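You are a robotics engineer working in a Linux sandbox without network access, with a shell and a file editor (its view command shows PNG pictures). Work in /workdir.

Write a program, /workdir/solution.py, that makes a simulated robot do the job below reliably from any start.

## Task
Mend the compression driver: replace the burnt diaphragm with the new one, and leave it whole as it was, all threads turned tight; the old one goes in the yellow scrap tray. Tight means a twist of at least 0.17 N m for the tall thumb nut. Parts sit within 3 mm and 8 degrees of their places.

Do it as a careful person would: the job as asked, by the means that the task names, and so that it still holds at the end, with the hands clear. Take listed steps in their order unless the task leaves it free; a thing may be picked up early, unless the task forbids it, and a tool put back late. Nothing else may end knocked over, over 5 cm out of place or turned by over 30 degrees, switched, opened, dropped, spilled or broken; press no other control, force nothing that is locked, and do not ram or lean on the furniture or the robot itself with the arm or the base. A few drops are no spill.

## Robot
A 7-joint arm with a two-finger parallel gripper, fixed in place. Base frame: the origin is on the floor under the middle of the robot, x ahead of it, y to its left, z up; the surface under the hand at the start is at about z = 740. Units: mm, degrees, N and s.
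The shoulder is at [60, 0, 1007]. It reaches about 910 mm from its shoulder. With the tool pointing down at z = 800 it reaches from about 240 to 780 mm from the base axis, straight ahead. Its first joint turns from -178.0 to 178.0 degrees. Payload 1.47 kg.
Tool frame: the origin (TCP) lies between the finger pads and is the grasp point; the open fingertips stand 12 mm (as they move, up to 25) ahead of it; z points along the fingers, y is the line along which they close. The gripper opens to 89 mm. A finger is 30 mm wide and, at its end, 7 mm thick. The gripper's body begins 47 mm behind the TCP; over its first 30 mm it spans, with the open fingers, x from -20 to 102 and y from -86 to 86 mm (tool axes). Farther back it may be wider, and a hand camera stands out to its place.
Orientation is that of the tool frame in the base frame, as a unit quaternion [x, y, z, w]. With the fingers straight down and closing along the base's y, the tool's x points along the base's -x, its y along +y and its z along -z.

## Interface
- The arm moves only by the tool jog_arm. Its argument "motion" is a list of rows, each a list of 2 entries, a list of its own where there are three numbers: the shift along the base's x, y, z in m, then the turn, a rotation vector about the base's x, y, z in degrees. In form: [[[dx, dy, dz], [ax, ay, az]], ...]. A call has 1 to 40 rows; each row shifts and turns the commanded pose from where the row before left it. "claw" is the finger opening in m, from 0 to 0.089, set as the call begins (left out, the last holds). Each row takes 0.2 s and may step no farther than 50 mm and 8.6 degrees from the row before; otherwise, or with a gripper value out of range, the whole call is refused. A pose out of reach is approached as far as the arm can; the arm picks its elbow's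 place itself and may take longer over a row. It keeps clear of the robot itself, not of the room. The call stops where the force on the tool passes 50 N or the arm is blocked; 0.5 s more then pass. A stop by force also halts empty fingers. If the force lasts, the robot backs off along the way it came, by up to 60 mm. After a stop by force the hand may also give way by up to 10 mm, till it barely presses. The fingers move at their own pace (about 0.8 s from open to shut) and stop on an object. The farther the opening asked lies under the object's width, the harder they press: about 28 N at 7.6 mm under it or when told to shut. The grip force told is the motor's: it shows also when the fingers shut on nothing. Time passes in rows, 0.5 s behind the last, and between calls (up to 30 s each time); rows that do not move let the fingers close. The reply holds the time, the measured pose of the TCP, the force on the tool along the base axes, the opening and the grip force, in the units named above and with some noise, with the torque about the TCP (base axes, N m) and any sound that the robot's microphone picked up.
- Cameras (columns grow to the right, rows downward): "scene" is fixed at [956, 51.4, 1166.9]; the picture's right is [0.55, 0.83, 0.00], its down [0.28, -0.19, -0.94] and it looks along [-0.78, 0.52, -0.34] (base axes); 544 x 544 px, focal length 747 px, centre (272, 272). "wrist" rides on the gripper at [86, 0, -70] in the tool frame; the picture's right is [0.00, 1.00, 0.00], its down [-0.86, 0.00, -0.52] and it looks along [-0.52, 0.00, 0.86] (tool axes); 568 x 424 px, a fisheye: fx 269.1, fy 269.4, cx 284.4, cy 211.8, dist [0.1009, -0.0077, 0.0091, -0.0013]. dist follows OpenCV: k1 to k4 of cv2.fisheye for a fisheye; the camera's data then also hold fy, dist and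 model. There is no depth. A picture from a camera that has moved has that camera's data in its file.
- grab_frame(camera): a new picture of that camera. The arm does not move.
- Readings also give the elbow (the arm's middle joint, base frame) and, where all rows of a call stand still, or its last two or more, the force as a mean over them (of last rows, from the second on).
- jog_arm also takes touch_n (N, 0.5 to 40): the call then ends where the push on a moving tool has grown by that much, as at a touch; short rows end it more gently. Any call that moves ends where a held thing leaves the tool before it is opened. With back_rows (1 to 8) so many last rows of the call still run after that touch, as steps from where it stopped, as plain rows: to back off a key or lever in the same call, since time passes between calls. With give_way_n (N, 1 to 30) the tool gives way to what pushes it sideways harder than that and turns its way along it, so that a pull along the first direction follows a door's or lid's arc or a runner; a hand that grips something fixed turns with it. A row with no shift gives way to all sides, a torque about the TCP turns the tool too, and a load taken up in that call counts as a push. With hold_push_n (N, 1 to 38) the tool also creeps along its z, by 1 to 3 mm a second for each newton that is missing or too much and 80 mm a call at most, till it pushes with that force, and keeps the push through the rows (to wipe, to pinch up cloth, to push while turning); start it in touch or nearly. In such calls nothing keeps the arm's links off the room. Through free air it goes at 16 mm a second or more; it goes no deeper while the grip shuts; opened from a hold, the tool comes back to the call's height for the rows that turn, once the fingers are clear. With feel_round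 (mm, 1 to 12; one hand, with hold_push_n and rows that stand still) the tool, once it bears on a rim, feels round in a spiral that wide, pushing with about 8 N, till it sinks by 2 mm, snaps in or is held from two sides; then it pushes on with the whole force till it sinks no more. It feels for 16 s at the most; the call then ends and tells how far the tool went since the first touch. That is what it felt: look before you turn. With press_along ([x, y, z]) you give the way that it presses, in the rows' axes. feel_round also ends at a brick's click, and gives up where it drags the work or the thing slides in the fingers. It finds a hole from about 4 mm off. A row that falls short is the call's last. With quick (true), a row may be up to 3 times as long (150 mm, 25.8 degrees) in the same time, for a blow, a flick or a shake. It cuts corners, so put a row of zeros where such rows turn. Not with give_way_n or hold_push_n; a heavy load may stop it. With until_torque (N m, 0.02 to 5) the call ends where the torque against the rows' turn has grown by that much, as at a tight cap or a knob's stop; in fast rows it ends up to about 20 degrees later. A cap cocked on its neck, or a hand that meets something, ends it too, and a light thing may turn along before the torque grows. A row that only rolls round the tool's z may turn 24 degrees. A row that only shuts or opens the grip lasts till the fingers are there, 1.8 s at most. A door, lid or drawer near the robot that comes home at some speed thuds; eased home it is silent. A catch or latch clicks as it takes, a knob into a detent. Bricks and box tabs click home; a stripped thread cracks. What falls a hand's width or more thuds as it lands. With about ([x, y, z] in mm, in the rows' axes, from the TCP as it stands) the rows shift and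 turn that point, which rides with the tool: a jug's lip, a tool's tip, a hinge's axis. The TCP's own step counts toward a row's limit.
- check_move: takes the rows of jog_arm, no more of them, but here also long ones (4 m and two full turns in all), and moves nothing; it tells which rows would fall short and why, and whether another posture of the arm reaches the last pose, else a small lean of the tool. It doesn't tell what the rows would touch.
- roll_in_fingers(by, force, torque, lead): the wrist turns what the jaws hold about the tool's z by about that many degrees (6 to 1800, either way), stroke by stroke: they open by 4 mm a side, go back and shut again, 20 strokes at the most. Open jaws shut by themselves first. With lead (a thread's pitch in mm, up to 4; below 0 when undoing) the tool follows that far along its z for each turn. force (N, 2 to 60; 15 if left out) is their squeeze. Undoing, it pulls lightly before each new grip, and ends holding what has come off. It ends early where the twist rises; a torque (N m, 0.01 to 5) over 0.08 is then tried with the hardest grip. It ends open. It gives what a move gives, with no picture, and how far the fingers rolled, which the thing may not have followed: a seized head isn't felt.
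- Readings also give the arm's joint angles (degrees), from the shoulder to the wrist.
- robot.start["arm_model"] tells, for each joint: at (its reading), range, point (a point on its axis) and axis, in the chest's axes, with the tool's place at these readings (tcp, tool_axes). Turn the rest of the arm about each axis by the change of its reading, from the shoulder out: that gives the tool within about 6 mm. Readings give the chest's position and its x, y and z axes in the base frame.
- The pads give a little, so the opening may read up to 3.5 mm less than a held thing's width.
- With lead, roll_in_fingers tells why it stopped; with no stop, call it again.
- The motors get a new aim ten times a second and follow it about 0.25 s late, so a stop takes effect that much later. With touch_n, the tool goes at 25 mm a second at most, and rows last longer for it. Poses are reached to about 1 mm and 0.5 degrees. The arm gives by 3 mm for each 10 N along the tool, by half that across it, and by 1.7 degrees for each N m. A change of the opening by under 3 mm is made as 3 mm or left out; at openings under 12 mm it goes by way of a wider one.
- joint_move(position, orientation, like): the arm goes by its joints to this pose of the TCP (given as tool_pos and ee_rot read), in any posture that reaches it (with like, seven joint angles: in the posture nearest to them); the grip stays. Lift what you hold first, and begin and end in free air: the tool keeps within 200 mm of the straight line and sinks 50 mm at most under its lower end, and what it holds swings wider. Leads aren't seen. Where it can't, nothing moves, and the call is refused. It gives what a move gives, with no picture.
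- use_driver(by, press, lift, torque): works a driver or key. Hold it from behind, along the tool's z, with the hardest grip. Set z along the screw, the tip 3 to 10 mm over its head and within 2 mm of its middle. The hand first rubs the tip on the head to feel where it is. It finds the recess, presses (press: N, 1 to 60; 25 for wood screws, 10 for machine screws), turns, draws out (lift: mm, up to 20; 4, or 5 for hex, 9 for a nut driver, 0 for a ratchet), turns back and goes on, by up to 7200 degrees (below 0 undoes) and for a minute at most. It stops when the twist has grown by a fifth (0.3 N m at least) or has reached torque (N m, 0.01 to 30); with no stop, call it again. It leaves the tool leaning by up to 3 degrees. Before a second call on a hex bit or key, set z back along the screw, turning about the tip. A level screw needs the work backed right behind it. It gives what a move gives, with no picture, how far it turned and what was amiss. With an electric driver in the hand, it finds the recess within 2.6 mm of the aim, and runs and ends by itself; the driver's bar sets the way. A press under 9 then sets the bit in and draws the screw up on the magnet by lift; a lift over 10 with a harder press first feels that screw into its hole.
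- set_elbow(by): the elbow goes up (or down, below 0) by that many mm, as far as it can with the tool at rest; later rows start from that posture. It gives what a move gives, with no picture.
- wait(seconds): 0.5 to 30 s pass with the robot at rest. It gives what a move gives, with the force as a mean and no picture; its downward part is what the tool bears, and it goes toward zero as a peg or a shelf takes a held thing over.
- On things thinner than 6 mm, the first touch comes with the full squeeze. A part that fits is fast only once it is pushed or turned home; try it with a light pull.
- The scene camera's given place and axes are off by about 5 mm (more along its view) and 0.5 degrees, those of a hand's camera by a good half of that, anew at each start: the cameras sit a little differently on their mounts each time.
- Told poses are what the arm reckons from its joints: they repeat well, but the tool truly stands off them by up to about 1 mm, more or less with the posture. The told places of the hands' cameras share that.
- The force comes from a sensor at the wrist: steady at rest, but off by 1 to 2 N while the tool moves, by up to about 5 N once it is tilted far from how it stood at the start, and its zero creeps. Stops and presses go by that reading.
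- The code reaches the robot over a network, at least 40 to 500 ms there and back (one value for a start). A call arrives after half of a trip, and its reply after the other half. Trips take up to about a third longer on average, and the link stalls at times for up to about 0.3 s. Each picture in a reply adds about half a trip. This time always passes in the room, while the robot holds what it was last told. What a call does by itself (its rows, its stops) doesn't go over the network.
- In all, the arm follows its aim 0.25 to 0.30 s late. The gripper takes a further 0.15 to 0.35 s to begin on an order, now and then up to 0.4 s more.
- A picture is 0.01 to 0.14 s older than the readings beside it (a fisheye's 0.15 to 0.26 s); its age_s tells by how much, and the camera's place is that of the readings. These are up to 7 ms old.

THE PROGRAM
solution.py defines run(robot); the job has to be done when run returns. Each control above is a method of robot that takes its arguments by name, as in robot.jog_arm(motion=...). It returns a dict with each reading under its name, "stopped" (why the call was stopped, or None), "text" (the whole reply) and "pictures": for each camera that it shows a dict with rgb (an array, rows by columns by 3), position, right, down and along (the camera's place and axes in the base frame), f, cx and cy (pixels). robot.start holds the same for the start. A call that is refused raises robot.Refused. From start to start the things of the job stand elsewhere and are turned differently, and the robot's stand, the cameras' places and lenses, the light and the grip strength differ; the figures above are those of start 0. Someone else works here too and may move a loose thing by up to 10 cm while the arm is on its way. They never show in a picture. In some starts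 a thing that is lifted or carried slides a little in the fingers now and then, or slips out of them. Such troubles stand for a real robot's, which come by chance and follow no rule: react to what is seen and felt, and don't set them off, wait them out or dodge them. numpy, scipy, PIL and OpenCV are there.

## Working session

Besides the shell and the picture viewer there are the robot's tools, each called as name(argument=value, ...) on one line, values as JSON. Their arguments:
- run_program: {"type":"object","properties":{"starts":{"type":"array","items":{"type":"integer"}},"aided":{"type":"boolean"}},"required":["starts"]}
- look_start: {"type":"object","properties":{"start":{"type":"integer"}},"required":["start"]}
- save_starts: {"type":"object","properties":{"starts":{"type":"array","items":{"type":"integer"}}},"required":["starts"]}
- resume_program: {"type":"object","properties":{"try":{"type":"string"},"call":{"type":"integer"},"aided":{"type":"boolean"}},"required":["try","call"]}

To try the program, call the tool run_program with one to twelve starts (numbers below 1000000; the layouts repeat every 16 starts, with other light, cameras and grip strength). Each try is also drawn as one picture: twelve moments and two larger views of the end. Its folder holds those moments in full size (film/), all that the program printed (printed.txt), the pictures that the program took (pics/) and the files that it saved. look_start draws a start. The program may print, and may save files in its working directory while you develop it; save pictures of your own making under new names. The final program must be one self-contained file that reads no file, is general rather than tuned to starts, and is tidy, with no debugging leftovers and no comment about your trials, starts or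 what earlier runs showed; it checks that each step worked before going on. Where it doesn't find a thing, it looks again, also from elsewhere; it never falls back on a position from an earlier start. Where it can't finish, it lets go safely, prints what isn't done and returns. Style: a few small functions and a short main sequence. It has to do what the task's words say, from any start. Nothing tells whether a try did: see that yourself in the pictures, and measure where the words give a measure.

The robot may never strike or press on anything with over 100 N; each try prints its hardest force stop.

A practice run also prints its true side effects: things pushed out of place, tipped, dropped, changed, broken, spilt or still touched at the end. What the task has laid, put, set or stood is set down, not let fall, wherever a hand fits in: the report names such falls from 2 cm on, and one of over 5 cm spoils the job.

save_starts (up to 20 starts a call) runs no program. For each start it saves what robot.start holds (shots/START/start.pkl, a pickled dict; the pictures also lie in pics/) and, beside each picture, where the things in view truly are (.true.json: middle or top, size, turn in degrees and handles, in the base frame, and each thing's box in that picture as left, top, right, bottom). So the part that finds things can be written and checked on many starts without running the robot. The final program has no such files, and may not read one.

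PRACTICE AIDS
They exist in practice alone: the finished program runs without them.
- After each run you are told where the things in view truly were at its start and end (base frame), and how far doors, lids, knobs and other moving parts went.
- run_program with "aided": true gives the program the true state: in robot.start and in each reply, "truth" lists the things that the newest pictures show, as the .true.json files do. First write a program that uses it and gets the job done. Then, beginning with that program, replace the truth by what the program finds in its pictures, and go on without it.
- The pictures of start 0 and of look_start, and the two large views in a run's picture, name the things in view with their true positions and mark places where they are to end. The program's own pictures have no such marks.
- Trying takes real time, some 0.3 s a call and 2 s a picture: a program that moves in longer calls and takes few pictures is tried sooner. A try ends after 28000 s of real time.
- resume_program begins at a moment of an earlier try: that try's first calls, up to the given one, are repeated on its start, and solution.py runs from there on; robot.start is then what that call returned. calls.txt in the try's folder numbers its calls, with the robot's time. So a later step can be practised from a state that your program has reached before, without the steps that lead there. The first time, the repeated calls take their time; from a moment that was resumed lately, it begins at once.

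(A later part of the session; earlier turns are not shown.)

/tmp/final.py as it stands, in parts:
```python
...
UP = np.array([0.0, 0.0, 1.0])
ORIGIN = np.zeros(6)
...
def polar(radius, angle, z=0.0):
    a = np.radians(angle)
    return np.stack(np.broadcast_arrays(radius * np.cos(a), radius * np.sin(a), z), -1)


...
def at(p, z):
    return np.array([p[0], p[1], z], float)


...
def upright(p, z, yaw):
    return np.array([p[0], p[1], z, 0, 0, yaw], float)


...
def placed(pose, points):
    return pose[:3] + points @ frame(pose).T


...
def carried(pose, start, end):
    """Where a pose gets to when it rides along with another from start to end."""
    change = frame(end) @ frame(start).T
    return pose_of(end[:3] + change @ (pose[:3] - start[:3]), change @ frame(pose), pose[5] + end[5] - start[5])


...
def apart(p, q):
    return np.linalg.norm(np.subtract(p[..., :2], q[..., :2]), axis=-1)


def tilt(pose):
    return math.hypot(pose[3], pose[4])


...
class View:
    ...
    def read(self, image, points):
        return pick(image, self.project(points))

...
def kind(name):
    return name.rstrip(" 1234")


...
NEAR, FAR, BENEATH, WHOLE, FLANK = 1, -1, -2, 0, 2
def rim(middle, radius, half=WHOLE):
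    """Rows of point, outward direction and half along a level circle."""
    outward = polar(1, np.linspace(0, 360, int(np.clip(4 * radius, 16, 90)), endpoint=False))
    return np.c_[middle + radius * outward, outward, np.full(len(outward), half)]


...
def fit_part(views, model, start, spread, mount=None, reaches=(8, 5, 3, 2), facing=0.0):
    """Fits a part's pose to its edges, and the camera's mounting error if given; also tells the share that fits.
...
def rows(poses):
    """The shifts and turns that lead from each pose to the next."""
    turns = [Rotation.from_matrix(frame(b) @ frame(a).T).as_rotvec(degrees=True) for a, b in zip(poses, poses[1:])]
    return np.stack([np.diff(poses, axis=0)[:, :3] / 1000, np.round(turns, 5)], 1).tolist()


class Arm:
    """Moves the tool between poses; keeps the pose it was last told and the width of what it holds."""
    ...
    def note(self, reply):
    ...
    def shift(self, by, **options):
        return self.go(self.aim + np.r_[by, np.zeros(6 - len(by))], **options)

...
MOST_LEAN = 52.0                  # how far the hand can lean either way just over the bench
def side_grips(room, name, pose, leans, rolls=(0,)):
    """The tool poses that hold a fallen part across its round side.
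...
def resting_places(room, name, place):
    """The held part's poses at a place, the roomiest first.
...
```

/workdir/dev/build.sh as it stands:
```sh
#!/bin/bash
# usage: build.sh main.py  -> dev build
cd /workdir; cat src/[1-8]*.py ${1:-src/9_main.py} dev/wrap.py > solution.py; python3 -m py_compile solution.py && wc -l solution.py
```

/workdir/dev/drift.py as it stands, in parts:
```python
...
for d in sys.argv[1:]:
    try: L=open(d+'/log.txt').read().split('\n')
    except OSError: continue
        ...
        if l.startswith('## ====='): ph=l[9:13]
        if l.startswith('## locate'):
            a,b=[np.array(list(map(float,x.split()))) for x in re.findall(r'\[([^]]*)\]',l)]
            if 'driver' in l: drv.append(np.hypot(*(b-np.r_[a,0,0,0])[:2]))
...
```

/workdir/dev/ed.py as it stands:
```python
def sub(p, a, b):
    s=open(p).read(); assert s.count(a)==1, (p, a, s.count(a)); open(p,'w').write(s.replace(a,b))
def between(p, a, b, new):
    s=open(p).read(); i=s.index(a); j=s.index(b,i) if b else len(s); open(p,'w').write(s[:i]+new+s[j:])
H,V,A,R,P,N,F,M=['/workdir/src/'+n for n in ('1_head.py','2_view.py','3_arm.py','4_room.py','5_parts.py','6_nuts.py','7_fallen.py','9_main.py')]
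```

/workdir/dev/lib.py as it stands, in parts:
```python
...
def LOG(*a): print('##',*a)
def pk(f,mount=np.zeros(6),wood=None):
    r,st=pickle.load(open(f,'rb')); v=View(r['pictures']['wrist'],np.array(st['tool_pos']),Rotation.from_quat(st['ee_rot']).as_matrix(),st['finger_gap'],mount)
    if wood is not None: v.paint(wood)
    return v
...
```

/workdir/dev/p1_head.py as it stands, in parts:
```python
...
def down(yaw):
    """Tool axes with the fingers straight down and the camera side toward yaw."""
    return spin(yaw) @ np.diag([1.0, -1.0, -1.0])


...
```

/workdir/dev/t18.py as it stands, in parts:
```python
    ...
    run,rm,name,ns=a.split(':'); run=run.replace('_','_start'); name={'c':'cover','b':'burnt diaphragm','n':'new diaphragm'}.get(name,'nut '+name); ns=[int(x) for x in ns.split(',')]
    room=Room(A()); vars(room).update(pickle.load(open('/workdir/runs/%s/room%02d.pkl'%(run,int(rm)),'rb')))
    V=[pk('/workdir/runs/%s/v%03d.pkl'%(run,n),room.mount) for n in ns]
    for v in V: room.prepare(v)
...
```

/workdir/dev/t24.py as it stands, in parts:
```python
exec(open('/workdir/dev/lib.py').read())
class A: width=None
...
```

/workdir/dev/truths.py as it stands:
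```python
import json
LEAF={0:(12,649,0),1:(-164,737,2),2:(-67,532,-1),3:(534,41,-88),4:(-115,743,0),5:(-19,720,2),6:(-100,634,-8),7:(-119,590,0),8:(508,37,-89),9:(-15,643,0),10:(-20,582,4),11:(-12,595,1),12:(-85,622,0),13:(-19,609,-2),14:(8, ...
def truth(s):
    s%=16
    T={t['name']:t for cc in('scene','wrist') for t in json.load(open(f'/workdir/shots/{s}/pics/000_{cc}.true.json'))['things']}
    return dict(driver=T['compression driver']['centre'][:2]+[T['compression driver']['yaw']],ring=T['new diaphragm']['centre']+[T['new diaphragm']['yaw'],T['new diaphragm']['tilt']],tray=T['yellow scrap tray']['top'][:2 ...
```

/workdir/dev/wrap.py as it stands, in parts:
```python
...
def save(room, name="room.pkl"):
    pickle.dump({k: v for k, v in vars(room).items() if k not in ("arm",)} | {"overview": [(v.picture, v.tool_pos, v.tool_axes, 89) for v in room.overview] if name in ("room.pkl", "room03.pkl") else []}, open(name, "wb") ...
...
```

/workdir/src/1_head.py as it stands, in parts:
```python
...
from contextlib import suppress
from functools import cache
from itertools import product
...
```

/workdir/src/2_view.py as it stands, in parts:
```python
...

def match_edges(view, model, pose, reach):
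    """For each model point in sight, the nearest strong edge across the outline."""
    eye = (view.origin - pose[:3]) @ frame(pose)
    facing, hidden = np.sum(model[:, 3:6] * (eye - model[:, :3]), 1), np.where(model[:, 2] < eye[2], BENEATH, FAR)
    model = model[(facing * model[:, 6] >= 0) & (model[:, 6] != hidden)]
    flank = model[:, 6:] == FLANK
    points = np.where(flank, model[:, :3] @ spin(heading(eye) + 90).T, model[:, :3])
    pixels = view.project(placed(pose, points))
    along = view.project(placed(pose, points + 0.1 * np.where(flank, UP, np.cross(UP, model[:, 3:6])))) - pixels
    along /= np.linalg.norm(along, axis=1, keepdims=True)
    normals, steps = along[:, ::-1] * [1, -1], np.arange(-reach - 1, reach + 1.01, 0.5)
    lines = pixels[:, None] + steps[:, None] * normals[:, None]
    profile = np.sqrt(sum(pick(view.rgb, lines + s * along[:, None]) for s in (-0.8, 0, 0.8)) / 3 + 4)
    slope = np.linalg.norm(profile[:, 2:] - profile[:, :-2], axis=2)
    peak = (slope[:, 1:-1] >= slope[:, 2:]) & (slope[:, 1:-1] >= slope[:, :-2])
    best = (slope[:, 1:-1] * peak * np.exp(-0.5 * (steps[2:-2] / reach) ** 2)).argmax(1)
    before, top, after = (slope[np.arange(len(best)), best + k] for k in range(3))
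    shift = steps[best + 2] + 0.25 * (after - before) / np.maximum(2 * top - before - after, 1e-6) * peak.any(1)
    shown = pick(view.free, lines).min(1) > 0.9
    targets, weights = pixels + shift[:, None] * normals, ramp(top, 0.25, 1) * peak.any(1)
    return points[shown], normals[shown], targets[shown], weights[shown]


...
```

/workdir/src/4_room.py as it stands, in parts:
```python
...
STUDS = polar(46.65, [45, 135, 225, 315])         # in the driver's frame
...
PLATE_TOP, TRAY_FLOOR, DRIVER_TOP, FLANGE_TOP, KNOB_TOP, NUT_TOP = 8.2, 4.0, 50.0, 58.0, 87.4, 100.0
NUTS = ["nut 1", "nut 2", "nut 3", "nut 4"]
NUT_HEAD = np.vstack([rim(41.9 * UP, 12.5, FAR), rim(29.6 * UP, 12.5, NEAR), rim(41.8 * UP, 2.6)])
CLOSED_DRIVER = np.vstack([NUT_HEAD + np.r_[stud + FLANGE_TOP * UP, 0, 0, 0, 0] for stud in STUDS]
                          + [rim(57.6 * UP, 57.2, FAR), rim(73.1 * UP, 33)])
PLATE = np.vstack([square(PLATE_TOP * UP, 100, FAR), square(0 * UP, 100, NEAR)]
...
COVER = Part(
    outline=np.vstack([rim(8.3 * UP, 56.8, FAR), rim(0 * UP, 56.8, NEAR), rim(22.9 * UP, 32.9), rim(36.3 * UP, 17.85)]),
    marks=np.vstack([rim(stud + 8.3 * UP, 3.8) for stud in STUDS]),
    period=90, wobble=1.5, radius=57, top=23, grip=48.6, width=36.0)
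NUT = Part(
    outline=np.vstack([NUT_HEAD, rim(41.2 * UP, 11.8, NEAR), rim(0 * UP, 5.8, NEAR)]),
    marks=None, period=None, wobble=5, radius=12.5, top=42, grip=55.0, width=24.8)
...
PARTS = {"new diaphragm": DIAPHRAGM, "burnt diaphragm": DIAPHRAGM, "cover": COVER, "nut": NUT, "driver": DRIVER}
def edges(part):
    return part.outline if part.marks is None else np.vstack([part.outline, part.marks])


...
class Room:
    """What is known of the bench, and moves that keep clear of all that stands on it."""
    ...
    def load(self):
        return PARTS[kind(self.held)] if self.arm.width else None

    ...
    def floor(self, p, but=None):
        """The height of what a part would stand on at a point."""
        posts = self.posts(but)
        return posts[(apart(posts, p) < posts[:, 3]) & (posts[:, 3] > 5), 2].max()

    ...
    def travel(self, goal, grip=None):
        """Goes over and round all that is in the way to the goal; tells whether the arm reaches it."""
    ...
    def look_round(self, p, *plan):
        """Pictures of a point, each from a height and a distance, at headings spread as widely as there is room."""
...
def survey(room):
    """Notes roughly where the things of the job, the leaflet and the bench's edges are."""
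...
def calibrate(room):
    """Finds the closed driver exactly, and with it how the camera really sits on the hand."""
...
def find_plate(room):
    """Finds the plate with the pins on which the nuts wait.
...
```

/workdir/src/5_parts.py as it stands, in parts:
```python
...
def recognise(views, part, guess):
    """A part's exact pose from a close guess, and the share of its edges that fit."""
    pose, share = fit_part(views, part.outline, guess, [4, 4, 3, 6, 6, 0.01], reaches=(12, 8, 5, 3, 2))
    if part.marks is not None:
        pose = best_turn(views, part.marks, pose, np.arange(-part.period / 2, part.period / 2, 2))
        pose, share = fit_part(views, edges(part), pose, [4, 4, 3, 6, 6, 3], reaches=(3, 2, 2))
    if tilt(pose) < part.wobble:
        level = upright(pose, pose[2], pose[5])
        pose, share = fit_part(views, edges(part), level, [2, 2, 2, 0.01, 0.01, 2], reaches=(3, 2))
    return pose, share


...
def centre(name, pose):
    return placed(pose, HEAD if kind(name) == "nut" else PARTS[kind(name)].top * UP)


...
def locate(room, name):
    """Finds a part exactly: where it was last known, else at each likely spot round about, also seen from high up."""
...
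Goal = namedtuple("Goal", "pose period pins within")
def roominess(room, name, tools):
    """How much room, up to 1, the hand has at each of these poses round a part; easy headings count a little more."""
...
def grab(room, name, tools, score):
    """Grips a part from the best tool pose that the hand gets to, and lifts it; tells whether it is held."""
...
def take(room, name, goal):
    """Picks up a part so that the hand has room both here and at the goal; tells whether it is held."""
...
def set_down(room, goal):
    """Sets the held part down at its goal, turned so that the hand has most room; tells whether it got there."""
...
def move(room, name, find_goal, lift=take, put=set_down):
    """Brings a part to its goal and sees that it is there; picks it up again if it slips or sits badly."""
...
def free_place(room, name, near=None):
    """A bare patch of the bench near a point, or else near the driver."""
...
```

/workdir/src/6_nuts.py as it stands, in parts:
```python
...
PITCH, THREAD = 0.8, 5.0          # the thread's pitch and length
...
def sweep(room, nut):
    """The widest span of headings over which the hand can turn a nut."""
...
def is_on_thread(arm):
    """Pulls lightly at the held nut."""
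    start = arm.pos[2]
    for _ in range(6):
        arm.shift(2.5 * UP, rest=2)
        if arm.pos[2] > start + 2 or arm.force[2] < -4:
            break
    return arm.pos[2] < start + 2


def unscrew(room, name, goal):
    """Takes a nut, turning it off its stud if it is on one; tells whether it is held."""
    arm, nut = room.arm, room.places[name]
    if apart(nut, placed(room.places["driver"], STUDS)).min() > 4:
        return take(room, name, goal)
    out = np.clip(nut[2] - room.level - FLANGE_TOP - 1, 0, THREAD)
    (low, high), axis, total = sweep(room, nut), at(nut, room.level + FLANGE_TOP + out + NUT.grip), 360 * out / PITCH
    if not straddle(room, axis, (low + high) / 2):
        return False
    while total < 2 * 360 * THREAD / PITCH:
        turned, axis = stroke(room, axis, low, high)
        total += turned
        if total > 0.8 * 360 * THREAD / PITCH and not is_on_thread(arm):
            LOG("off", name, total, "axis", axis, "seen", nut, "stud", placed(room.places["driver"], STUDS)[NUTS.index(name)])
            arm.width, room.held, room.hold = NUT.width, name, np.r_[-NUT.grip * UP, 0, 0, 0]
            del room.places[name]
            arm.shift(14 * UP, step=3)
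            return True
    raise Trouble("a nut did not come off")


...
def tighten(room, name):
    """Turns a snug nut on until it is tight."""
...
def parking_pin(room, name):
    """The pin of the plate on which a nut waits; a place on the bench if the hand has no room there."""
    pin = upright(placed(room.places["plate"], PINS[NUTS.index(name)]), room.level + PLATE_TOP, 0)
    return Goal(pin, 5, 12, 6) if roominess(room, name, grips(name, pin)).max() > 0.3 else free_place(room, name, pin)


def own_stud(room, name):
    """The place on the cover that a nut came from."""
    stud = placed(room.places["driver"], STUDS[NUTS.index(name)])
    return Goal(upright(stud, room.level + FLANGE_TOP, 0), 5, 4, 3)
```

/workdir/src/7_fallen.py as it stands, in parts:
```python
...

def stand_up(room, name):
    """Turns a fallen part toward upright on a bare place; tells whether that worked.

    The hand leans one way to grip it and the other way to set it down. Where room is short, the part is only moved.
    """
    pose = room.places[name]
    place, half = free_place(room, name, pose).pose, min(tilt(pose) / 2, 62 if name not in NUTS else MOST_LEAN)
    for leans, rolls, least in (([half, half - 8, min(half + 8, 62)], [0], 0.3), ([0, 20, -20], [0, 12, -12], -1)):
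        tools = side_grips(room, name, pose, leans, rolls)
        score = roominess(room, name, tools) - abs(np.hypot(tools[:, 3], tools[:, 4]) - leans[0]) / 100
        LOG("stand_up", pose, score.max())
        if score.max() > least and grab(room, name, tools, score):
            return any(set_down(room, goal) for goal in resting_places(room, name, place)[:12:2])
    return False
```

```bash
cd /workdir && cat > /tmp/t9.py <<'E'
exec(open('/workdir/dev/lib.py').read())
import re
rng=np.random.default_rng(0)
def sh(m,by): return m+np.r_[by,0,0,0,0]
res={}
for d in sorted(glob.glob('/workdir/runs/030_*')):
    L=open(d+'/log.txt').read().split('\n')
    rooms=[pickle.load(open(d+'/room%02d.pkl'%k,'rb')) for k in range(12,17)]
    drv=rooms[0]['places']['driver']; mount=rooms[0]['mount']; fin=rooms[-1]['places']
    order=['nut 3','nut 4','nut 2','nut 1']
    idx=[i for i,l in enumerate(L) if l.startswith('## ===== screw on') or l.startswith('## ===== tighten nut 1')]
    for k,i in enumerate(idx):
        pics=[int(l.split()[0]) for l in L[:i] if ' picture' in l][-(2 if k else 3):][:2]
        V=[pk(d+'/v%03d.pkl'%n,mount) for n in pics]
        on=order[:k]
        heads=[sh(NUT_HEAD,s+FLANGE_TOP*UP) for n,s in zip(NUTS,STUDS) if n in on]
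        tips=[rim(s+66.9*UP,1.5,FAR) for n,s in zip(NUTS,STUDS) if n not in on]
        holes=[rim(s+58.3*UP,3.8) for n,s in zip(NUTS,STUDS) if n not in on]
        models={'cover':np.vstack([sh(edges(COVER),50*UP)]),'cover+heads':np.vstack([sh(edges(COVER),50*UP),*heads]),'closed+marks':np.vstack([CLOSED_DRIVER,sh(COVER.marks,50*UP)]),
          'all':np.vstack([sh(COVER.outline,50*UP),*heads,*tips,*holes])}
        for nm,m in models.items():
            st=drv+np.r_[polar(4,rng.uniform(0,360)),0,0,rng.uniform(-3,3)]
            fit,s=fit_part(V,m,st,[4,4,.3,.01,.01,3],reaches=(12,8,5,3,2))
            n=order[min(k,3)]; e=apart(placed(fit,STUDS[NUTS.index(n)]),fin[n]); e0=apart(placed(drv,STUDS[NUTS.index(n)]),fin[n])
            res.setdefault((nm,k),[]).append((e,s,e0))
for key in sorted(res):
    a=np.array(res[key]); print(key,'err',a[:,0].round(1),'share %.2f-%.2f'%(a[:,1].min(),a[:,1].max()))
for k in range(5): print('stale',k,np.array(res['all',k])[:,2].round(1))
E
python3 /tmp/t9.py
```

```text
('all', 0) err [0.  0.2 0.9 1.1 0.9 0.1 0.3 0.7 0.4 1.1] share 0.69-0.81
('all', 1) err [0.4 0.6 0.3 1.3 2.8 0.3 0.9 1.5 0.3 0.9] share 0.61-0.77
('all', 2) err [0.8 0.5 1.4 0.7 1.  0.3 0.6 0.1 0.5 0.7] share 0.63-0.78
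('all', 3) err [0.2 0.2 0.6 0.2 0.2 0.4 0.6 0.4 0.3 2.3] share 0.63-0.79
('all', 4) err [0.  0.1 0.1 0.1 0.1 0.  0.2 0.  0.1 0.1] share 0.62-0.79
('closed+marks', 0) err [0.1 0.6 1.  1.2 0.8 0.2 0.4 0.8 0.4 0.9] share 0.36-0.44
('closed+marks', 1) err [0.4 0.5 0.1 1.  3.  0.3 1.  1.4 0.4 1. ] share 0.40-0.51
('closed+marks', 2) err [0.7 0.5 1.2 0.6 0.9 0.3 0.6 0.1 0.5 0.6] share 0.48-0.57
('closed+marks', 3) err [0.2 0.2 0.5 0.2 0.3 0.4 0.3 0.2 0.2 2.2] share 0.53-0.66
('closed+marks', 4) err [0.  0.1 0.1 0.1 0.  0.  0.2 0.1 0.1 0. ] share 0.59-0.71
('cover', 0) err [0.2 0.4 1.  1.1 0.9 0.1 0.4 0.9 0.4 1.1] share 0.68-0.82
('cover', 1) err [0.4 0.8 0.3 1.9 3.  0.3 0.8 1.  0.3 1. ] share 0.62-0.73
('cover', 2) err [0.6 0.3 0.8 0.5 1.  0.4 0.4 0.6 0.6 1. ] share 0.51-0.74
('cover', 3) err [0.5 2.3 1.  2.6 1.3 0.3 3.4 1.4 1.5 5.5] share 0.46-0.66
('cover', 4) err [3.6 2.5 3.2 1.7 2.8 2.6 2.3 2.8 1.3 0.5] share 0.45-0.63
('cover+heads', 0) err [0.2 0.4 1.  1.1 0.9 0.2 0.3 0.9 0.4 1.1] share 0.68-0.82
('cover+heads', 1) err [0.4 0.6 0.3 1.2 2.8 0.2 1.  1.5 0.3 1. ] share 0.61-0.74
('cover+heads', 2) err [0.8 0.5 1.4 0.8 1.  0.3 0.6 0.1 0.5 0.7] share 0.58-0.72
('cover+heads', 3) err [0.2 0.2 0.6 0.1 0.2 0.4 0.8 0.3 0.3 2.3] share 0.57-0.73
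('cover+heads', 4) err [0.  0.1 0.1 0.1 0.1 0.  0.2 0.  0.1 0.1] share 0.57-0.71
stale 0 [0.3 0.5 0.6 0.5 0.4 0.2 0.  0.8 0.1 0.4]
stale 1 [0.3 0.7 0.4 0.9 1.9 0.3 0.2 0.1 0.3 0.4]
stale 2 [0.2 0.3 0.1 1.6 0.6 0.4 0.1 0.1 0.1 0.5]
stale 3 [0.1 0.5 0.4 1.2 1.6 0.4 0.1 0.2 0.2 1.9]
stale 4 [0.1 0.5 0.4 1.2 1.6 0.4 0.1 0.2 0.2 1.9]
```

```bash
cd /workdir && rm -rf src_031 && cp -r src src_031 && python3 - <<'E'
exec(open('dev/ed.py').read())
sub(P,'''    if tilt(pose) < part.wobble:
        level = upright(pose, pose[2], pose[5])
        pose, share = fit_part(views, edges(part), level, [2, 2, 2, 0.01, 0.01, 2], reaches=(3, 2))
    return pose, share
''','''    if tilt(pose) < 2.5 * part.wobble:
        level = upright(placed(pose, part.top * UP), pose[2], pose[5])
        level, level_share = fit_part(views, edges(part), level, [2, 2, 2, 0.01, 0.01, 2], reaches=(5, 3, 2))
        if tilt(pose) < part.wobble or level_share > share - 0.05:
            return level, level_share
    return pose, share
''')
E
cat > /tmp/t10.py <<'E'
exec(open('/workdir/dev/lib.py').read())
import re
for d in sorted(glob.glob('/workdir/runs/030_*')):
    L=open(d+'/log.txt').read().split('\n'); mount=pickle.load(open(d+'/room05.pkl','rb'))['mount']; out=[]
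    for i,l in enumerate(L):
        if l.startswith('## locate') and ' picture' in L[i-1]:
            name=l[10:l.index(' last')]; n=2 if 'nut' in name else 3
            a,b=[np.array(list(map(float,x.split()))) for x in re.findall(r'\[([^]]*)\]',l)]; s0=float(l.split()[-1])
            if s0<.3 or apart(a,b)>12: continue
            V=[pk(d+'/v%03d.pkl'%int(x.split()[0]),mount) for x in [x for x in L[:i] if ' picture' in x][-n:]]
            p,s=recognise(V,PARTS[kind(name)],upright(a,a[2],b[5]))
            if apart(p,b)>.5 or abs(p[2]-b[2])>.7 or s<.66 or abs(s-s0)>.05 or tilt(p)>.5 : print(d[-3:],name,a,b,s0,'->',p,round(s,2))
E
python3 /tmp/t10.py
```

```text
135 new diaphragm [-54.86 372.83 740.  ] [-56.01 374.01 744.58   2.41   8.1   -0.28] 0.85 -> [-56.01 374.01 744.58   2.4    8.1   -0.28] 0.84
136 cover [ 505.12 -297.9   740.25] [ 504.98 -298.14  739.91   -0.     -0.      9.36] 0.65 -> [ 504.98 -298.14  739.91    0.     -0.      9.33] 0.65
136 new diaphragm [347.44 -17.47 740.  ] [347.16 -20.88 746.45 -13.66   3.11 -47.94] 0.84 -> [347.15 -20.88 746.44 -13.67   3.1  -47.94] 0.84
137 new diaphragm [ 46.77 496.46 740.  ] [ 47.89 493.29 744.75  -4.11   7.13  46.64] 0.81 -> [ 47.9  493.29 744.75  -4.11   7.11  46.64] 0.81
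142 nut 1 [275.05 443.5  797.7 ] [275.09 444.09 797.06  -0.    -0.    -0.  ] 0.59 -> [275.07 444.08 797.12  -0.    -0.    -0.  ] 0.59
142 cover [317.92 461.89 789.7 ] [ 317.56  462.    789.6    -0.     -0.   -201.76] 0.65 -> [ 317.56  462.    789.61   -0.     -0.   -201.77] 0.65
142 cover [222.76 342.41 739.51] [ 222.58  342.53  739.5    -0.      0.   -204.38] 0.63 -> [ 222.58  342.53  739.5    -0.      0.   -204.4 ] 0.63
142 cover [317.84 461.42 789.6 ] [ 318.02  462.19  789.55   -0.     -0.   -200.68] 0.64 -> [ 318.02  462.19  789.56   -0.      0.   -200.84] 0.64
142 nut 1 [275.   442.69 797.7 ] [275.14 442.47 797.57   0.    -0.    -0.  ] 0.6 -> [275.14 442.45 797.64   0.    -0.     0.  ] 0.62
143 nut 2 [228.64 415.5  797.8 ] [228.34 415.79 797.25   0.     0.    -0.  ] 0.63 -> [228.34 415.77 797.26   0.     0.     0.  ] 0.62
143 nut 3 [267.97 468.47 797.8 ] [271.98 470.06 798.42   2.91  -5.88   0.  ] 0.56 -> [267.82 468.02 798.04   0.     0.     0.  ] 0.66
143 nut 1 [175.73 454.77 797.8 ] [175.71 454.55 797.85   0.    -0.     0.  ] 0.64 -> [175.7  454.53 797.85   0.    -0.     0.  ] 0.65
150 nut 1 [172.61 527.36 798.3 ] [168.83 531.02 798.57   5.04   4.89  -0.  ] 0.57 -> [172.5  527.22 798.53  -0.     0.    -0.  ] 0.79
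```

```bash
cd /workdir && python3 - <<'E'
exec(open('dev/ed.py').read())
# shifted outlines
sub(V,'''def match_edges(''','''def shifted(model, by):
    return model + np.r_[by, 0, 0, 0, 0]


def match_edges(''')
sub(A,'''CLOSED_DRIVER = np.vstack([NUT_HEAD + np.r_[stud + FLANGE_TOP * UP, 0, 0, 0, 0] for stud in STUDS]
                          + [rim(57.6 * UP, 57.2, FAR), rim(73.1 * UP, 33)])''','''SEATED_HEADS = [shifted(NUT_HEAD, stud + FLANGE_TOP * UP) for stud in STUDS]
CLOSED_DRIVER = np.vstack([*SEATED_HEADS, rim(57.6 * UP, 57.2, FAR), rim(73.1 * UP, 33)])''')
between(N,'def own_stud',None,'''def is_at_stud(room, name):
    return name in room.places and apart(centre(name, room.places[name]), placed(room.places["driver"], STUDS)).min() < 10


def own_stud(room, name):
    """The place on the cover that a nut came from, seen anew, for the driver creeps a little while nuts are turned."""
    driver, heads = room.places["driver"], [head for nut, head in zip(NUTS, SEATED_HEADS) if is_at_stud(room, nut)]
    views = room.look_round(driver[:3] + KNOB_TOP * UP, (55, 25), (65, 45))
    model = np.vstack([shifted(edges(COVER), DRIVER_TOP * UP), *heads])
    fit, share = fit_part(views, model, driver, [4, 4, 0.3, 0.01, 0.01, 3], reaches=(12, 8, 5, 3, 2))
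    LOG("follow", fit - driver, share)
    if share > 0.45:
        room.places["driver"] = driver = upright(fit, room.level, fit[5])
    return Goal(upright(placed(driver, STUDS[NUTS.index(name)]), room.level + FLANGE_TOP, 0), 5, 4, 6)
''')
sub(N,'''    if apart(nut, placed(room.places["driver"], STUDS)).min() > 4:
        return take(room, name, goal)
    out = np.clip(nut[2] - room.level - FLANGE_TOP - 1, 0, THREAD)
    (low, high), axis, total = sweep(room, nut), at(nut, room.level + FLANGE_TOP + out + NUT.grip), 360 * out / PITCH
''','''    if not is_at_stud(room, name):
        return take(room, name, goal)
    (low, high), out = sweep(room, nut), np.clip(nut[2] - room.level - FLANGE_TOP - 1, 0, THREAD)
    axis, total = at(centre(name, nut), room.level + FLANGE_TOP + out + NUT.grip), 360 * out / PITCH
''')
sub(N,'''    for _ in range(6):
        arm.shift(2.5 * UP, rest=2)
''','''    for _ in range(10):
        arm.shift(1.5 * UP, rest=2)
''')
sub(N,'''    arm, nut = room.arm, room.places[name]
    (low, high), axis = sweep(room, nut), at(nut, room.level + FLANGE_TOP + NUT.grip)
''','''    arm, nut = room.arm, own_stud(room, name).pose
    (low, high), axis = sweep(room, nut), at(nut, nut[2] + NUT.grip)
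''')
between(F,'def stand_up',None,'''def make_room(room, name):
    """Moves away the nuts that wait next to a fallen part; tells whether there were any."""
    middle = centre(name, room.places[name])
    nuts = [nut for nut in NUTS if nut != name and tilt(room.places[nut]) < 30 and not is_at_stud(room, nut)
            and apart(room.places[nut], middle) < PARTS[kind(name)].radius + 45]
    for nut in nuts:
        move(room, nut, partial(free_place, near=room.places[nut]))
    return bool(nuts)


def stand_up(room, name):
    """Turns a fallen part toward upright on a bare place; tells whether anything was gained.

    The hand leans one way to grip it and the other way to set it down. Where room is short, the part is only moved.
    """
    pose = room.places[name]
    place, half = free_place(room, name, pose).pose, min(tilt(pose) / 2, 62 if name not in NUTS else MOST_LEAN)
    for leans, rolls, least in (([half, half - 8, min(half + 8, 62)], [0], 0.3), ([0, 20, -20], [0, 12, -12], -1)):
        tools = side_grips(room, name, pose, leans, rolls)
        score = roominess(room, name, tools) - abs(np.hypot(tools[:, 3], tools[:, 4]) - leans[0]) / 100
        LOG("stand_up", pose, score.max())
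        if score.max() < 0.3 and make_room(room, name):
            return True
        if score.max() > least and grab(room, name, tools, score):
            return any(set_down(room, goal) for goal in resting_places(room, name, place)[:12:2])
    return make_room(room, name)
''')
sub(H,'from functools import cache','from functools import cache, partial')
E
grep -n "stand_up" src/*.py; ls runs/031_start154; grep -n "" runs/031_start154/printed.txt | head; python3 dev/show.py 2>&1 | head -3; sed -n 1,30p dev/show.py
```

```text
src/5_parts.py:249:                stand_up(room, name)
src/7_fallen.py:43:def stand_up(room, name):
src/7_fallen.py:53:        LOG("stand_up", pose, score.max())
calls.txt
film
film.png
pics
printed.txt
solution.py
1:the nut slipped from the fingers
2:stopped: could not bring the nut to its place; not done: screw on nut 4, screw on nut 2, screw on nut 1, tighten nut 1, tighten nut 3, tighten nut 2, tighten nut 4
Traceback (most recent call last):
  File "/workdir/dev/show.py", line 9, in <module>
    sheet_of(ims,int(sys.argv[1]))
exec(open('/workdir/dev/lib.py').read())
# show.py cols scale run:n run:n ...
ims=[]
for a in sys.argv[3:]:
    r,n=a.split(':'); d=glob.glob('/workdir/runs/'+r.replace('_','_start'))[0]
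    f=sorted(glob.glob(d+'/v*.pkl'))[int(n)] if n[0]=='-' else d+'/v%03d.pkl'%int(n)
    im=pickle.load(open(f,'rb'))[0]['pictures']['wrist']['rgb']; im=(255*(im/255)**.8).astype(np.uint8)
    im=cv2.resize(im,None,fx=float(sys.argv[2]),fy=float(sys.argv[2]),interpolation=cv2.INTER_CUBIC); cv2.putText(im,a,(4,14),0,.5,(255,255,0),1); ims.append(im)
sheet_of(ims,int(sys.argv[1]))Traceback (most recent call last):
  File "<stdin>", line 8, in <module>
  File "<string>", line 2, in sub
AssertionError: ('/workdir/src/3_arm.py', 'CLOSED_DRIVER = np.vstack([NUT_HEAD + np.r_[stud + FLANGE_TOP * UP, 0, 0, 0, 0] for stud in STUDS]\n                          + [rim(57.6 * UP, 57.2, FAR), rim(73.1 * UP, 33)])', 0)
```

```bash
cd /workdir && grep -n "^def shifted\|^CLOSED_DRIVER" src/*.py && python3 - <<'E'
exec(open('dev/ed.py').read())
f=[p for p in (A,R) if 'CLOSED_DRIVER = ' in open(p).read()][0]
sub(f,'''CLOSED_DRIVER = np.vstack([NUT_HEAD + np.r_[stud + FLANGE_TOP * UP, 0, 0, 0, 0] for stud in STUDS]
                          + [rim(57.6 * UP, 57.2, FAR), rim(73.1 * UP, 33)])''','''SEATED_HEADS = [shifted(NUT_HEAD, stud + FLANGE_TOP * UP) for stud in STUDS]
CLOSED_DRIVER = np.vstack([*SEATED_HEADS, rim(57.6 * UP, 57.2, FAR), rim(73.1 * UP, 33)])''')
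between(N,'def own_stud',None,'''def own_stud(room, name):
    """The place on the cover that a nut came from, seen anew, for the driver creeps a little while nuts are turned."""
    driver, heads = room.places["driver"], [head for nut, head in zip(NUTS, SEATED_HEADS) if is_at_stud(room, nut)]
    views = room.look_round(driver[:3] + KNOB_TOP * UP, (55, 25), (65, 45))
    model = np.vstack([shifted(edges(COVER), DRIVER_TOP * UP), *heads])
    fit, share = fit_part(views, model, driver, [4, 4, 0.3, 0.01, 0.01, 3], reaches=(12, 8, 5, 3, 2))
    LOG("follow", fit - driver, share)
    if share > 0.45:
        room.places["driver"] = driver = upright(fit, room.level, fit[5])
    return Goal(upright(placed(driver, STUDS[NUTS.index(name)]), room.level + FLANGE_TOP, 0), 5, 4, 6)
''')
sub(N,'''def unscrew(room''','''def is_at_stud(room, name):
    studs = placed(room.places["driver"], STUDS)
    return name in room.places and apart(centre(name, room.places[name]), studs).min() < 10


def unscrew(room''')
sub(N,'''    if apart(nut, placed(room.places["driver"], STUDS)).min() > 4:
        return take(room, name, goal)
    out = np.clip(nut[2] - room.level - FLANGE_TOP - 1, 0, THREAD)
    (low, high), axis, total = sweep(room, nut), at(nut, room.level + FLANGE_TOP + out + NUT.grip), 360 * out / PITCH
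''','''    if not is_at_stud(room, name):
        return take(room, name, goal)
    (low, high), out = sweep(room, nut), np.clip(nut[2] - room.level - FLANGE_TOP - 1, 0, THREAD)
    axis, total = at(centre(name, nut), room.level + FLANGE_TOP + out + NUT.grip), 360 * out / PITCH
''')
sub(N,'''    for _ in range(6):
        arm.shift(2.5 * UP, rest=2)
''','''    for _ in range(10):
        arm.shift(1.5 * UP, rest=2)
''')
sub(N,'''    arm, nut = room.arm, room.places[name]
    (low, high), axis = sweep(room, nut), at(nut, room.level + FLANGE_TOP + NUT.grip)
''','''    arm, nut = room.arm, own_stud(room, name).pose
    (low, high), axis = sweep(room, nut), at(nut, nut[2] + NUT.grip)
''')
between(F,'def stand_up',None,'''def make_room(room, name):
    """Moves away the nuts that wait next to a fallen part; tells whether there were any."""
    middle = centre(name, room.places[name])
    nuts = [nut for nut in NUTS if nut != name and tilt(room.places[nut]) < 30 and not is_at_stud(room, nut)
            and apart(room.places[nut], middle) < PARTS[kind(name)].radius + 45]
    for nut in nuts:
        move(room, nut, partial(free_place, near=room.places[nut]))
    return bool(nuts)


def stand_up(room, name):
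    """Turns a fallen part toward upright on a bare place.

    The hand leans one way to grip it and the other way to set it down. Where room is short, the part is only moved.
    """
    pose = room.places[name]
    place, half = free_place(room, name, pose).pose, min(tilt(pose) / 2, 62 if name not in NUTS else MOST_LEAN)
    for leans, rolls in (([half, half - 8, min(half + 8, 62)], [0]), ([0, 20, -20], [0, 12, -12])):
        tools = side_grips(room, name, pose, leans, rolls)
        score = roominess(room, name, tools) - abs(np.hypot(tools[:, 3], tools[:, 4]) - leans[0]) / 100
        LOG("stand_up", pose, score.max())
        if score.max() > 0.3 and grab(room, name, tools, score):
            break
    if not room.load() and not make_room(room, name) and -1 < score.max() <= 0.3:
        grab(room, name, tools, score)
    for goal in resting_places(room, name, place)[:12:2] if room.load() else ():
        if set_down(room, goal):
            break
''')
sub(H,'from functools import cache','from functools import cache, partial')
E
grep -n -B1 -A6 "\[0.0, 0.0, 2.5\] 0" runs/030_start137/log.txt | cut -c1-200 | sed -n 1,30p;  grep -n -A5 "## start" runs/030_start137/log.txt | cut -c1-200 | sed -n 1,30p
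```

```text
src/2_view.py:219:def shifted(model, by):
src/4_room.py:11:CLOSED_DRIVER = np.vstack([NUT_HEAD + np.r_[stud + FLANGE_TOP * UP, 0, 0, 0, 0] for stud in STUDS]
80-81 167.3 jog_ [0.0, 0.0, 0.0] 288 {'claw': 0.0128} -> [270.3, 458.2, 857.3] -150.5 F [0.21, 0.39, 2.84] M [0.03, 0.06, -0.02] g 24.8 28.2 j 41.5 -132.7  
81:82 168.7 jog_ [0.0, 0.0, 2.5] 0  -> [270.3, 458.2, 857.3] -150.5 F [1.25, 2.51, -3.25] M [0.08, 0.02, 0.02] g 24.8 27.5 j 41.5 -132.6  
82:83 170.0 jog_ [0.0, 0.0, 2.5] 0  -> [270.4, 458.1, 857.3] -150.5 F [2.11, 4.63, -7.7] M [0.09, -0.07, 0.01] g 24.8 28.1 j 41.5 -132.7  
83-84 174.7 jog_ [0.0, 0.1, -4.4] -288 {'claw': 0.0338} -> [270.6, 458.4, 857.6] -78.8 F [0.0, 0.5, 0.1] M [-0.07, 0.01, -0.01] g 33.5 0.1 j 5.3 145.4  
84-85 179.4 jog_ [0.0, 0.0, 0.0] 288 {'claw': 0.0128} -> [270.2, 457.8, 857.6] -150.7 F [0.19, 0.46, 0.59] M [-0.01, 0.02, -0.01] g 24.8 27.7 j 41.8 -132.5  
85:86 180.8 jog_ [0.0, 0.0, 2.5] 0  -> [270.4, 457.6, 859.6] -150.7 F [0.21, 0.53, -0.42] M [-0.01, -0.02, -0.01] g 24.8 27.9 j 41.9 -132.6  
86:87 182.3 jog_ [0.0, 0.0, 2.5] 0  -> [270.3, 457.8, 862.5] -150.7 F [0.06, 0.08, -0.27] M [-0.04, 0.04, 0.0] g 24.8 27.5 j 42.0 -132.8  
87-## off nut 1 2304.0 axis [269.79 459.31 858.3 ] seen [271.54 458.64 798.24  -0.     0.     0.  ] stud [271.29 458.69 740.3 ]
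88-88 184.0 jog_ [0.0, 0.0, 14.0] 0  -> [270.4, 457.8, 876.7] -150.7 F [0.2, 0.0, -0.1] M [-0.01, 0.02, -0.02] g 24.8 28.0 j 42.9 -133.9  
89-## route nut 1 140.0 101.66
90-90 190.5 jog_ [-321.9, -54.9, -47.3] -99  -> [-50.9, 403.1, 828.7] 110.1 F [0.1, 0.4, -0.5] M [-0.05, 0.01, -0.02] g 24.8 27.8 j 47.9 0.0  
91-91 191.6 jog_ [0.0, 0.0, 0.0] 0  -> [-50.9, 403.2, 828.7] 110.1 F [0.27, 0.17, -0.31] M [-0.05, 0.03, -0.02] g 24.8 28.0 j 47.9 0.0  
92-92 picture 
--
139-138 311.3 jog_ [0.0, 0.0, 0.0] 288 {'claw': 0.0128} -> [327.7, 425.4, 857.8] -158.1 F [-2.85, 0.33, 0.4] M [-0.06, 0.05, 0.0] g 24.0 28.0 j 47.3 -130.7  
140:139 312.6 jog_ [0.0, 0.0, 2.5] 0  -> [327.7, 425.4, 857.9] -158.3 F [-2.21, 0.11, -4.24] M [-0.06, 0.03, 0.02] g 24.0 27.6 j 47.2 -130.4  
141-140 317.8 jog_ [-0.5, 0.0, -1.9] -288 {'claw': 0.0338} -> [327.8, 425.1, 857.9] -86.3 F [-0.1, 0.5, 0.0] M [-0.07, -0.01, 0.0] g 33.2 0.0 j 8.3 146.0  
142-141 322.3 jog_ [0.0, 0.0, 0.0] 288 {'claw': 0.0128} -> [327.8, 425.3, 858.0] -158.2 F [0.07, 0.5, -0.34] M [-0.08, -0.06, 0.0] g 24.8 28.2 j 47.0 -130.4  
143:142 323.6 jog_ [0.0, 0.0, 2.5] 0  -> [328.0, 425.5, 860.0] -158.3 F [-0.11, 0.35, -0.65] M [-0.07, 0.02, 0.0] g 24.8 28.1 j 47.2 -130.5  
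144:143 325.0 jog_ [0.0, 0.0, 2.5] 0  -> [327.9, 425.3, 863.1] -158.3 F [-0.06, 0.24, -0.53] M [-0.06, 0.01, -0.01] g 24.8 28.4 j 47.4 -130.8  
145-## off nut 2 2304.0 axis [326.16 424.6  858.3 ] seen [328.49 425.47 798.12  -0.     0.    -0.  ] stud [328.35 425.57 740.3 ]
146-144 326.7 jog_ [0.0, 0.0, 14.0] 0  -> [327.9, 425.4, 876.8] -158.3 F [-0.2, 0.4, -0.7] M [-0.07, -0.03, -0.01] g 24.8 28.1 j 48.3 -131.9  
147-## route nut 2 140.0 101.66
148-146 333.2 jog_ [-323.3, -20.4, -47.3] -102  -> [4.0, 403.9, 829.2] 100.1 F [0.1, 0.7, -0.6] M [-0.1, 0.02, -0.01] g 24.8 27.7 j 54.0 0.1  
149-147 334.3 jog_ [0.0, 0.0, 0.0] 0  -> [4.3, 403.9, 829.1] 100.1 F [0.07, 0.41, -0.5] M [-0.05, 0.02, -0.01] g 24.8 28.0 j 53.9 0.0  
150-148 picture 
--
197-194 454.7 jog_ [0.0, 0.0, 0.0] 288 {'claw': 0.0128} -> [303.5, 515.8, 857.7] -151.4 F [-0.18, -0.51, 2.05] M [-0.08, -0.03, 0.02] g 24.8 28.1 j 25.3 -134.7  
198:195 456.1 jog_ [0.0, 0.0, 2.5] 0  -> [303.5, 515.7, 857.7] -151.4 F [0.64, 1.79, -3.94] M [-0.02, -0.03, 0.01] g 24.8 27.9 j 25.3 -134.7  
199:196 457.4 jog_ [0.0, 0.0, 2.5] 0  -> [303.5, 515.7, 857.7] -151.4 F [0.77, 2.58, -9.33] M [0.06, -0.08, 0.03] g 24.8 28.3 j 25.4 -134.6  
556:## start 0.12 [361.7 482.9 857.7] [-3.67 -3.25  6.47]
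557-554 1094.4 jog_ [0.0, 0.0, 2.5] 0  -> [361.7, 482.9, 857.7] 142.4 F [-2.23, -0.24, 0.43] M [-0.04, 0.13, 0.01] g 24.8 28.3 j -20.5 -92.2  
558-555 1095.7 jog_ [0.0, 0.0, 2.5] 0  -> [361.7, 482.9, 857.7] 142.4 F [-1.9, 1.43, -3.72] M [0.01, 0.09, 0.01] g 24.8 27.5 j -20.4 -92.1  
559-556 1097.0 jog_ [0.0, 0.0, 2.5] 0  -> [361.6, 482.9, 857.8] 142.4 F [-0.61, 3.55, -8.67] M [0.07, 0.06, -0.02] g 24.8 27.8 j -20.4 -92.0  
560-557 1100.1 jog_ [-0.9, 0.5, -4.1] 60 {'claw': 0.0338} -> [361.8, 483.4, 858.6] -157.7 F [0.3, 0.8, -0.5] M [-0.14, 0.06, -0.01] g 33.5 0.0 j -10.2 -147.6  
561-558 1105.7 jog_ [0.0, 0.0, 0.0] -288 {'until_torque': 0.12, 'claw': 0.0128} -> [361.1, 483.7, 857.5] -85.9 F [-0.54, 2.6, -0.63] M [-0.03, 0.06, -0.01] g 24.8 27.7 j -60.0 118.5  
--
646:## start 0.06 [304.5 515.6 857.4] [-2.61 -4.53  6.14]
647-643 1294.8 jog_ [0.0, 0.0, 2.5] 0  -> [304.5, 515.6, 857.4] 148.6 F [-1.46, -1.64, 0.55] M [-0.07, 0.05, -0.01] g 24.3 27.7 j 4.7 -82.6  
648-644 1296.1 jog_ [0.0, 0.0, 2.5] 0  -> [304.5, 515.7, 857.5] 148.6 F [-1.56, -0.62, -4.09] M [-0.03, 0.03, -0.01] g 24.3 28.1 j 4.7 -82.6  
649-645 1297.5 jog_ [0.0, 0.0, 2.5] 0  -> [304.5, 515.6, 857.5] 148.6 F [-1.62, 0.46, -11.43] M [-0.05, 0.06, -0.01] g 24.3 27.9 j 4.7 -82.6  
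650-646 1301.0 jog_ [-1.7, -0.2, -3.8] 60 {'claw': 0.0338} -> [303.8, 516.1, 858.2] -151.2 F [0.1, 0.9, -0.9] M [-0.14, 0.04, 0.01] g 33.5 0.0 j 16.3 -138.2  
651-647 1305.8 jog_ [0.0, 0.0, 0.0] -288 {'until_torque': 0.12, 'claw': 0.0128} -> [304.6, 515.3, 857.7] -79.6 F [3.31, 1.46, -0.46] M [-0.05, 0.02, 0.01] g 24.3 27.6 j -32.5 132.1  
--
703:## start 0.5 [329.2 425.5 856.7] [-2.04 -1.25  5.63]
704-696 1437.7 jog_ [0.0, 0.0, 2.5] 0  -> [329.1, 425.3, 856.7] 142.1 F [-1.02, 2.84, -0.37] M [-0.14, 0.06, 0.02] g 24.8 27.7 j -21.2 -89.9  
705-697 1439.0 jog_ [0.0, 0.0, 2.5] 0  -> [329.0, 425.3, 856.7] 142.1 F [-0.02, 4.75, -4.21] M [-0.07, 0.06, 0.02] g 24.8 27.8 j -21.2 -89.8  
706-698 1440.3 jog_ [0.0, 0.0, 2.5] 0  -> [329.0, 425.3, 856.7] 142.1 F [1.57, 7.23, -9.78] M [0.02, 0.02, 0.02] g 24.8 28.0 j -21.1 -89.8  
707-699 1443.5 jog_ [-1.1, 0.8, -3.1] 60 {'claw': 0.0338} -> [328.0, 425.5, 857.9] -157.7 F [-0.2, 0.8, -0.3] M [-0.14, 0.0, 0.02] g 34.0 0.1 j -11.1 -147.0  
708-700 1448.8 jog_ [0.0, 0.0, 0.0] -288 {'until_torque': 0.12, 'claw': 0.0128} -> [328.7, 425.2, 857.6] -86.0 F [0.94, 1.47, -0.75] M [-0.12, 0.05, -0.01] g 24.8 27.5 j -54.2 126.8  
--
760:## start 0.4 [270.8 458.9 858.3] [-1.09 -2.51  6.2 ]
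761-749 1586.7 jog_ [0.0, 0.0, 2.5] 0  -> [270.8, 458.8, 858.3] 149.6 F [-0.24, 0.74, 0.35] M [-0.1, 0.0, 0.03] g 24.8 27.7 j -6.1 -85.6  
762-750 1588.0 jog_ [0.0, 0.0, 2.5] 0  -> [270.8, 458.8, 858.3] 149.7 F [0.59, 2.29, -4.93] M [-0.08, -0.01, 0.03] g 24.8 27.6 j -6.1 -85.6  
763-751 1591.4 jog_ [0.0, -0.2, -2.0] 60 {'claw': 0.0338} -> [271.5, 457.8, 858.0] -150.6 F [-0.1, 0.9, -0.7] M [-0.15, 0.0, 0.0] g 33.5 0.2 j 2.9 -143.3  
764-752 1596.9 jog_ [0.0, 0.0, 0.0] -288 {'until_torque': 0.12, 'claw': 0.0128} -> [271.5, 457.8, 857.6] -78.4 F [0.18, 1.75, -1.04] M [-0.11, 0.0, -0.03] g 24.8 28.0 j -34.4 134.4  
765-753 1602.0 jog_ [0.1, 0.1, -0.6] 288 {'claw': 0.0338} -> [271.1, 458.3, 857.8] -150.5 F [0.0, 0.8, -0.5] M [-0.12, 0.02, 0.01] g 33.5 0.0 j 3.1 -143.3  
```

```bash
cd /workdir && cat > dev/e18.py <<'E'

def run(robot):
    room=Room(Arm(robot)); arm=room.arm
    survey(room); calibrate(room); find_plate(room); save(room,"room03.pkl")
    rng=np.random.default_rng(int(abs(arm.pos[0]*100))); count=[10]
    def step(name,goal,*a):
        LOG("===== step",count[0],name,goal.__name__,arm.reply["time_s"]); save(room,"room%02d.pkl"%count[0]); count[0]+=1
        move(room,name,goal,*a)
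    def drop(name):
        locate(room,name)
        try:
            if not take(room,name,parking_pin(room,name)): return
            p=placed(room.places["plate"],np.r_[rng.uniform(-25,25,2),0]); way=polar(1,rng.uniform(0,360))
            z=room.level+PLATE_TOP+55+NUT.grip
            room.travel(upright(p-25*way,z,arm.aim[5])); w=arm.width; arm.width=None
            LOG("DROP",name,arm.pos)
            Q=[arm.aim+np.r_[k*12*way,0,0,0] for k in range(5)]
            arm.note(robot.jog_arm(motion=rows(Q),claw=(w+12)/1000)); arm.aim=Q[-1].copy()
        except Slipped: pass
        fallen = carried(room.hold, ORIGIN, arm.pose())
        room.places[name] = upright(fallen, room.floor(fallen) + 12, fallen[5]); arm.shift(40*UP)
    wrong=[]
    def wrong_stud(room,name):
        goal=own_stud(room,name)
        if not wrong:
            wrong.append(1); by=np.r_[polar(7,rng.uniform(0,360)),0,0,0]; room.places["driver"]=room.places["driver"]+0.6*by
            return goal._replace(pose=goal.pose+by)
        return goal
    try:
        for name in ("nut 1","nut 2","nut 4","nut 3"): step(name,parking_pin,unscrew)
        for name in ("nut 1","nut 3","nut 2"):
            drop(name); step(name,parking_pin,unscrew)
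            for nut in NUTS:
                if apart(room.places[nut],room.places["plate"])>50: step(nut,parking_pin,unscrew)
        step("nut 3",wrong_stud,unscrew,screw_on); tighten(room,"nut 3"); print("all ok")
    except Trouble as t: print(count[0]-1,t)
E
dev/build.sh dev/e18.py
```

```text
1550 solution.py
```

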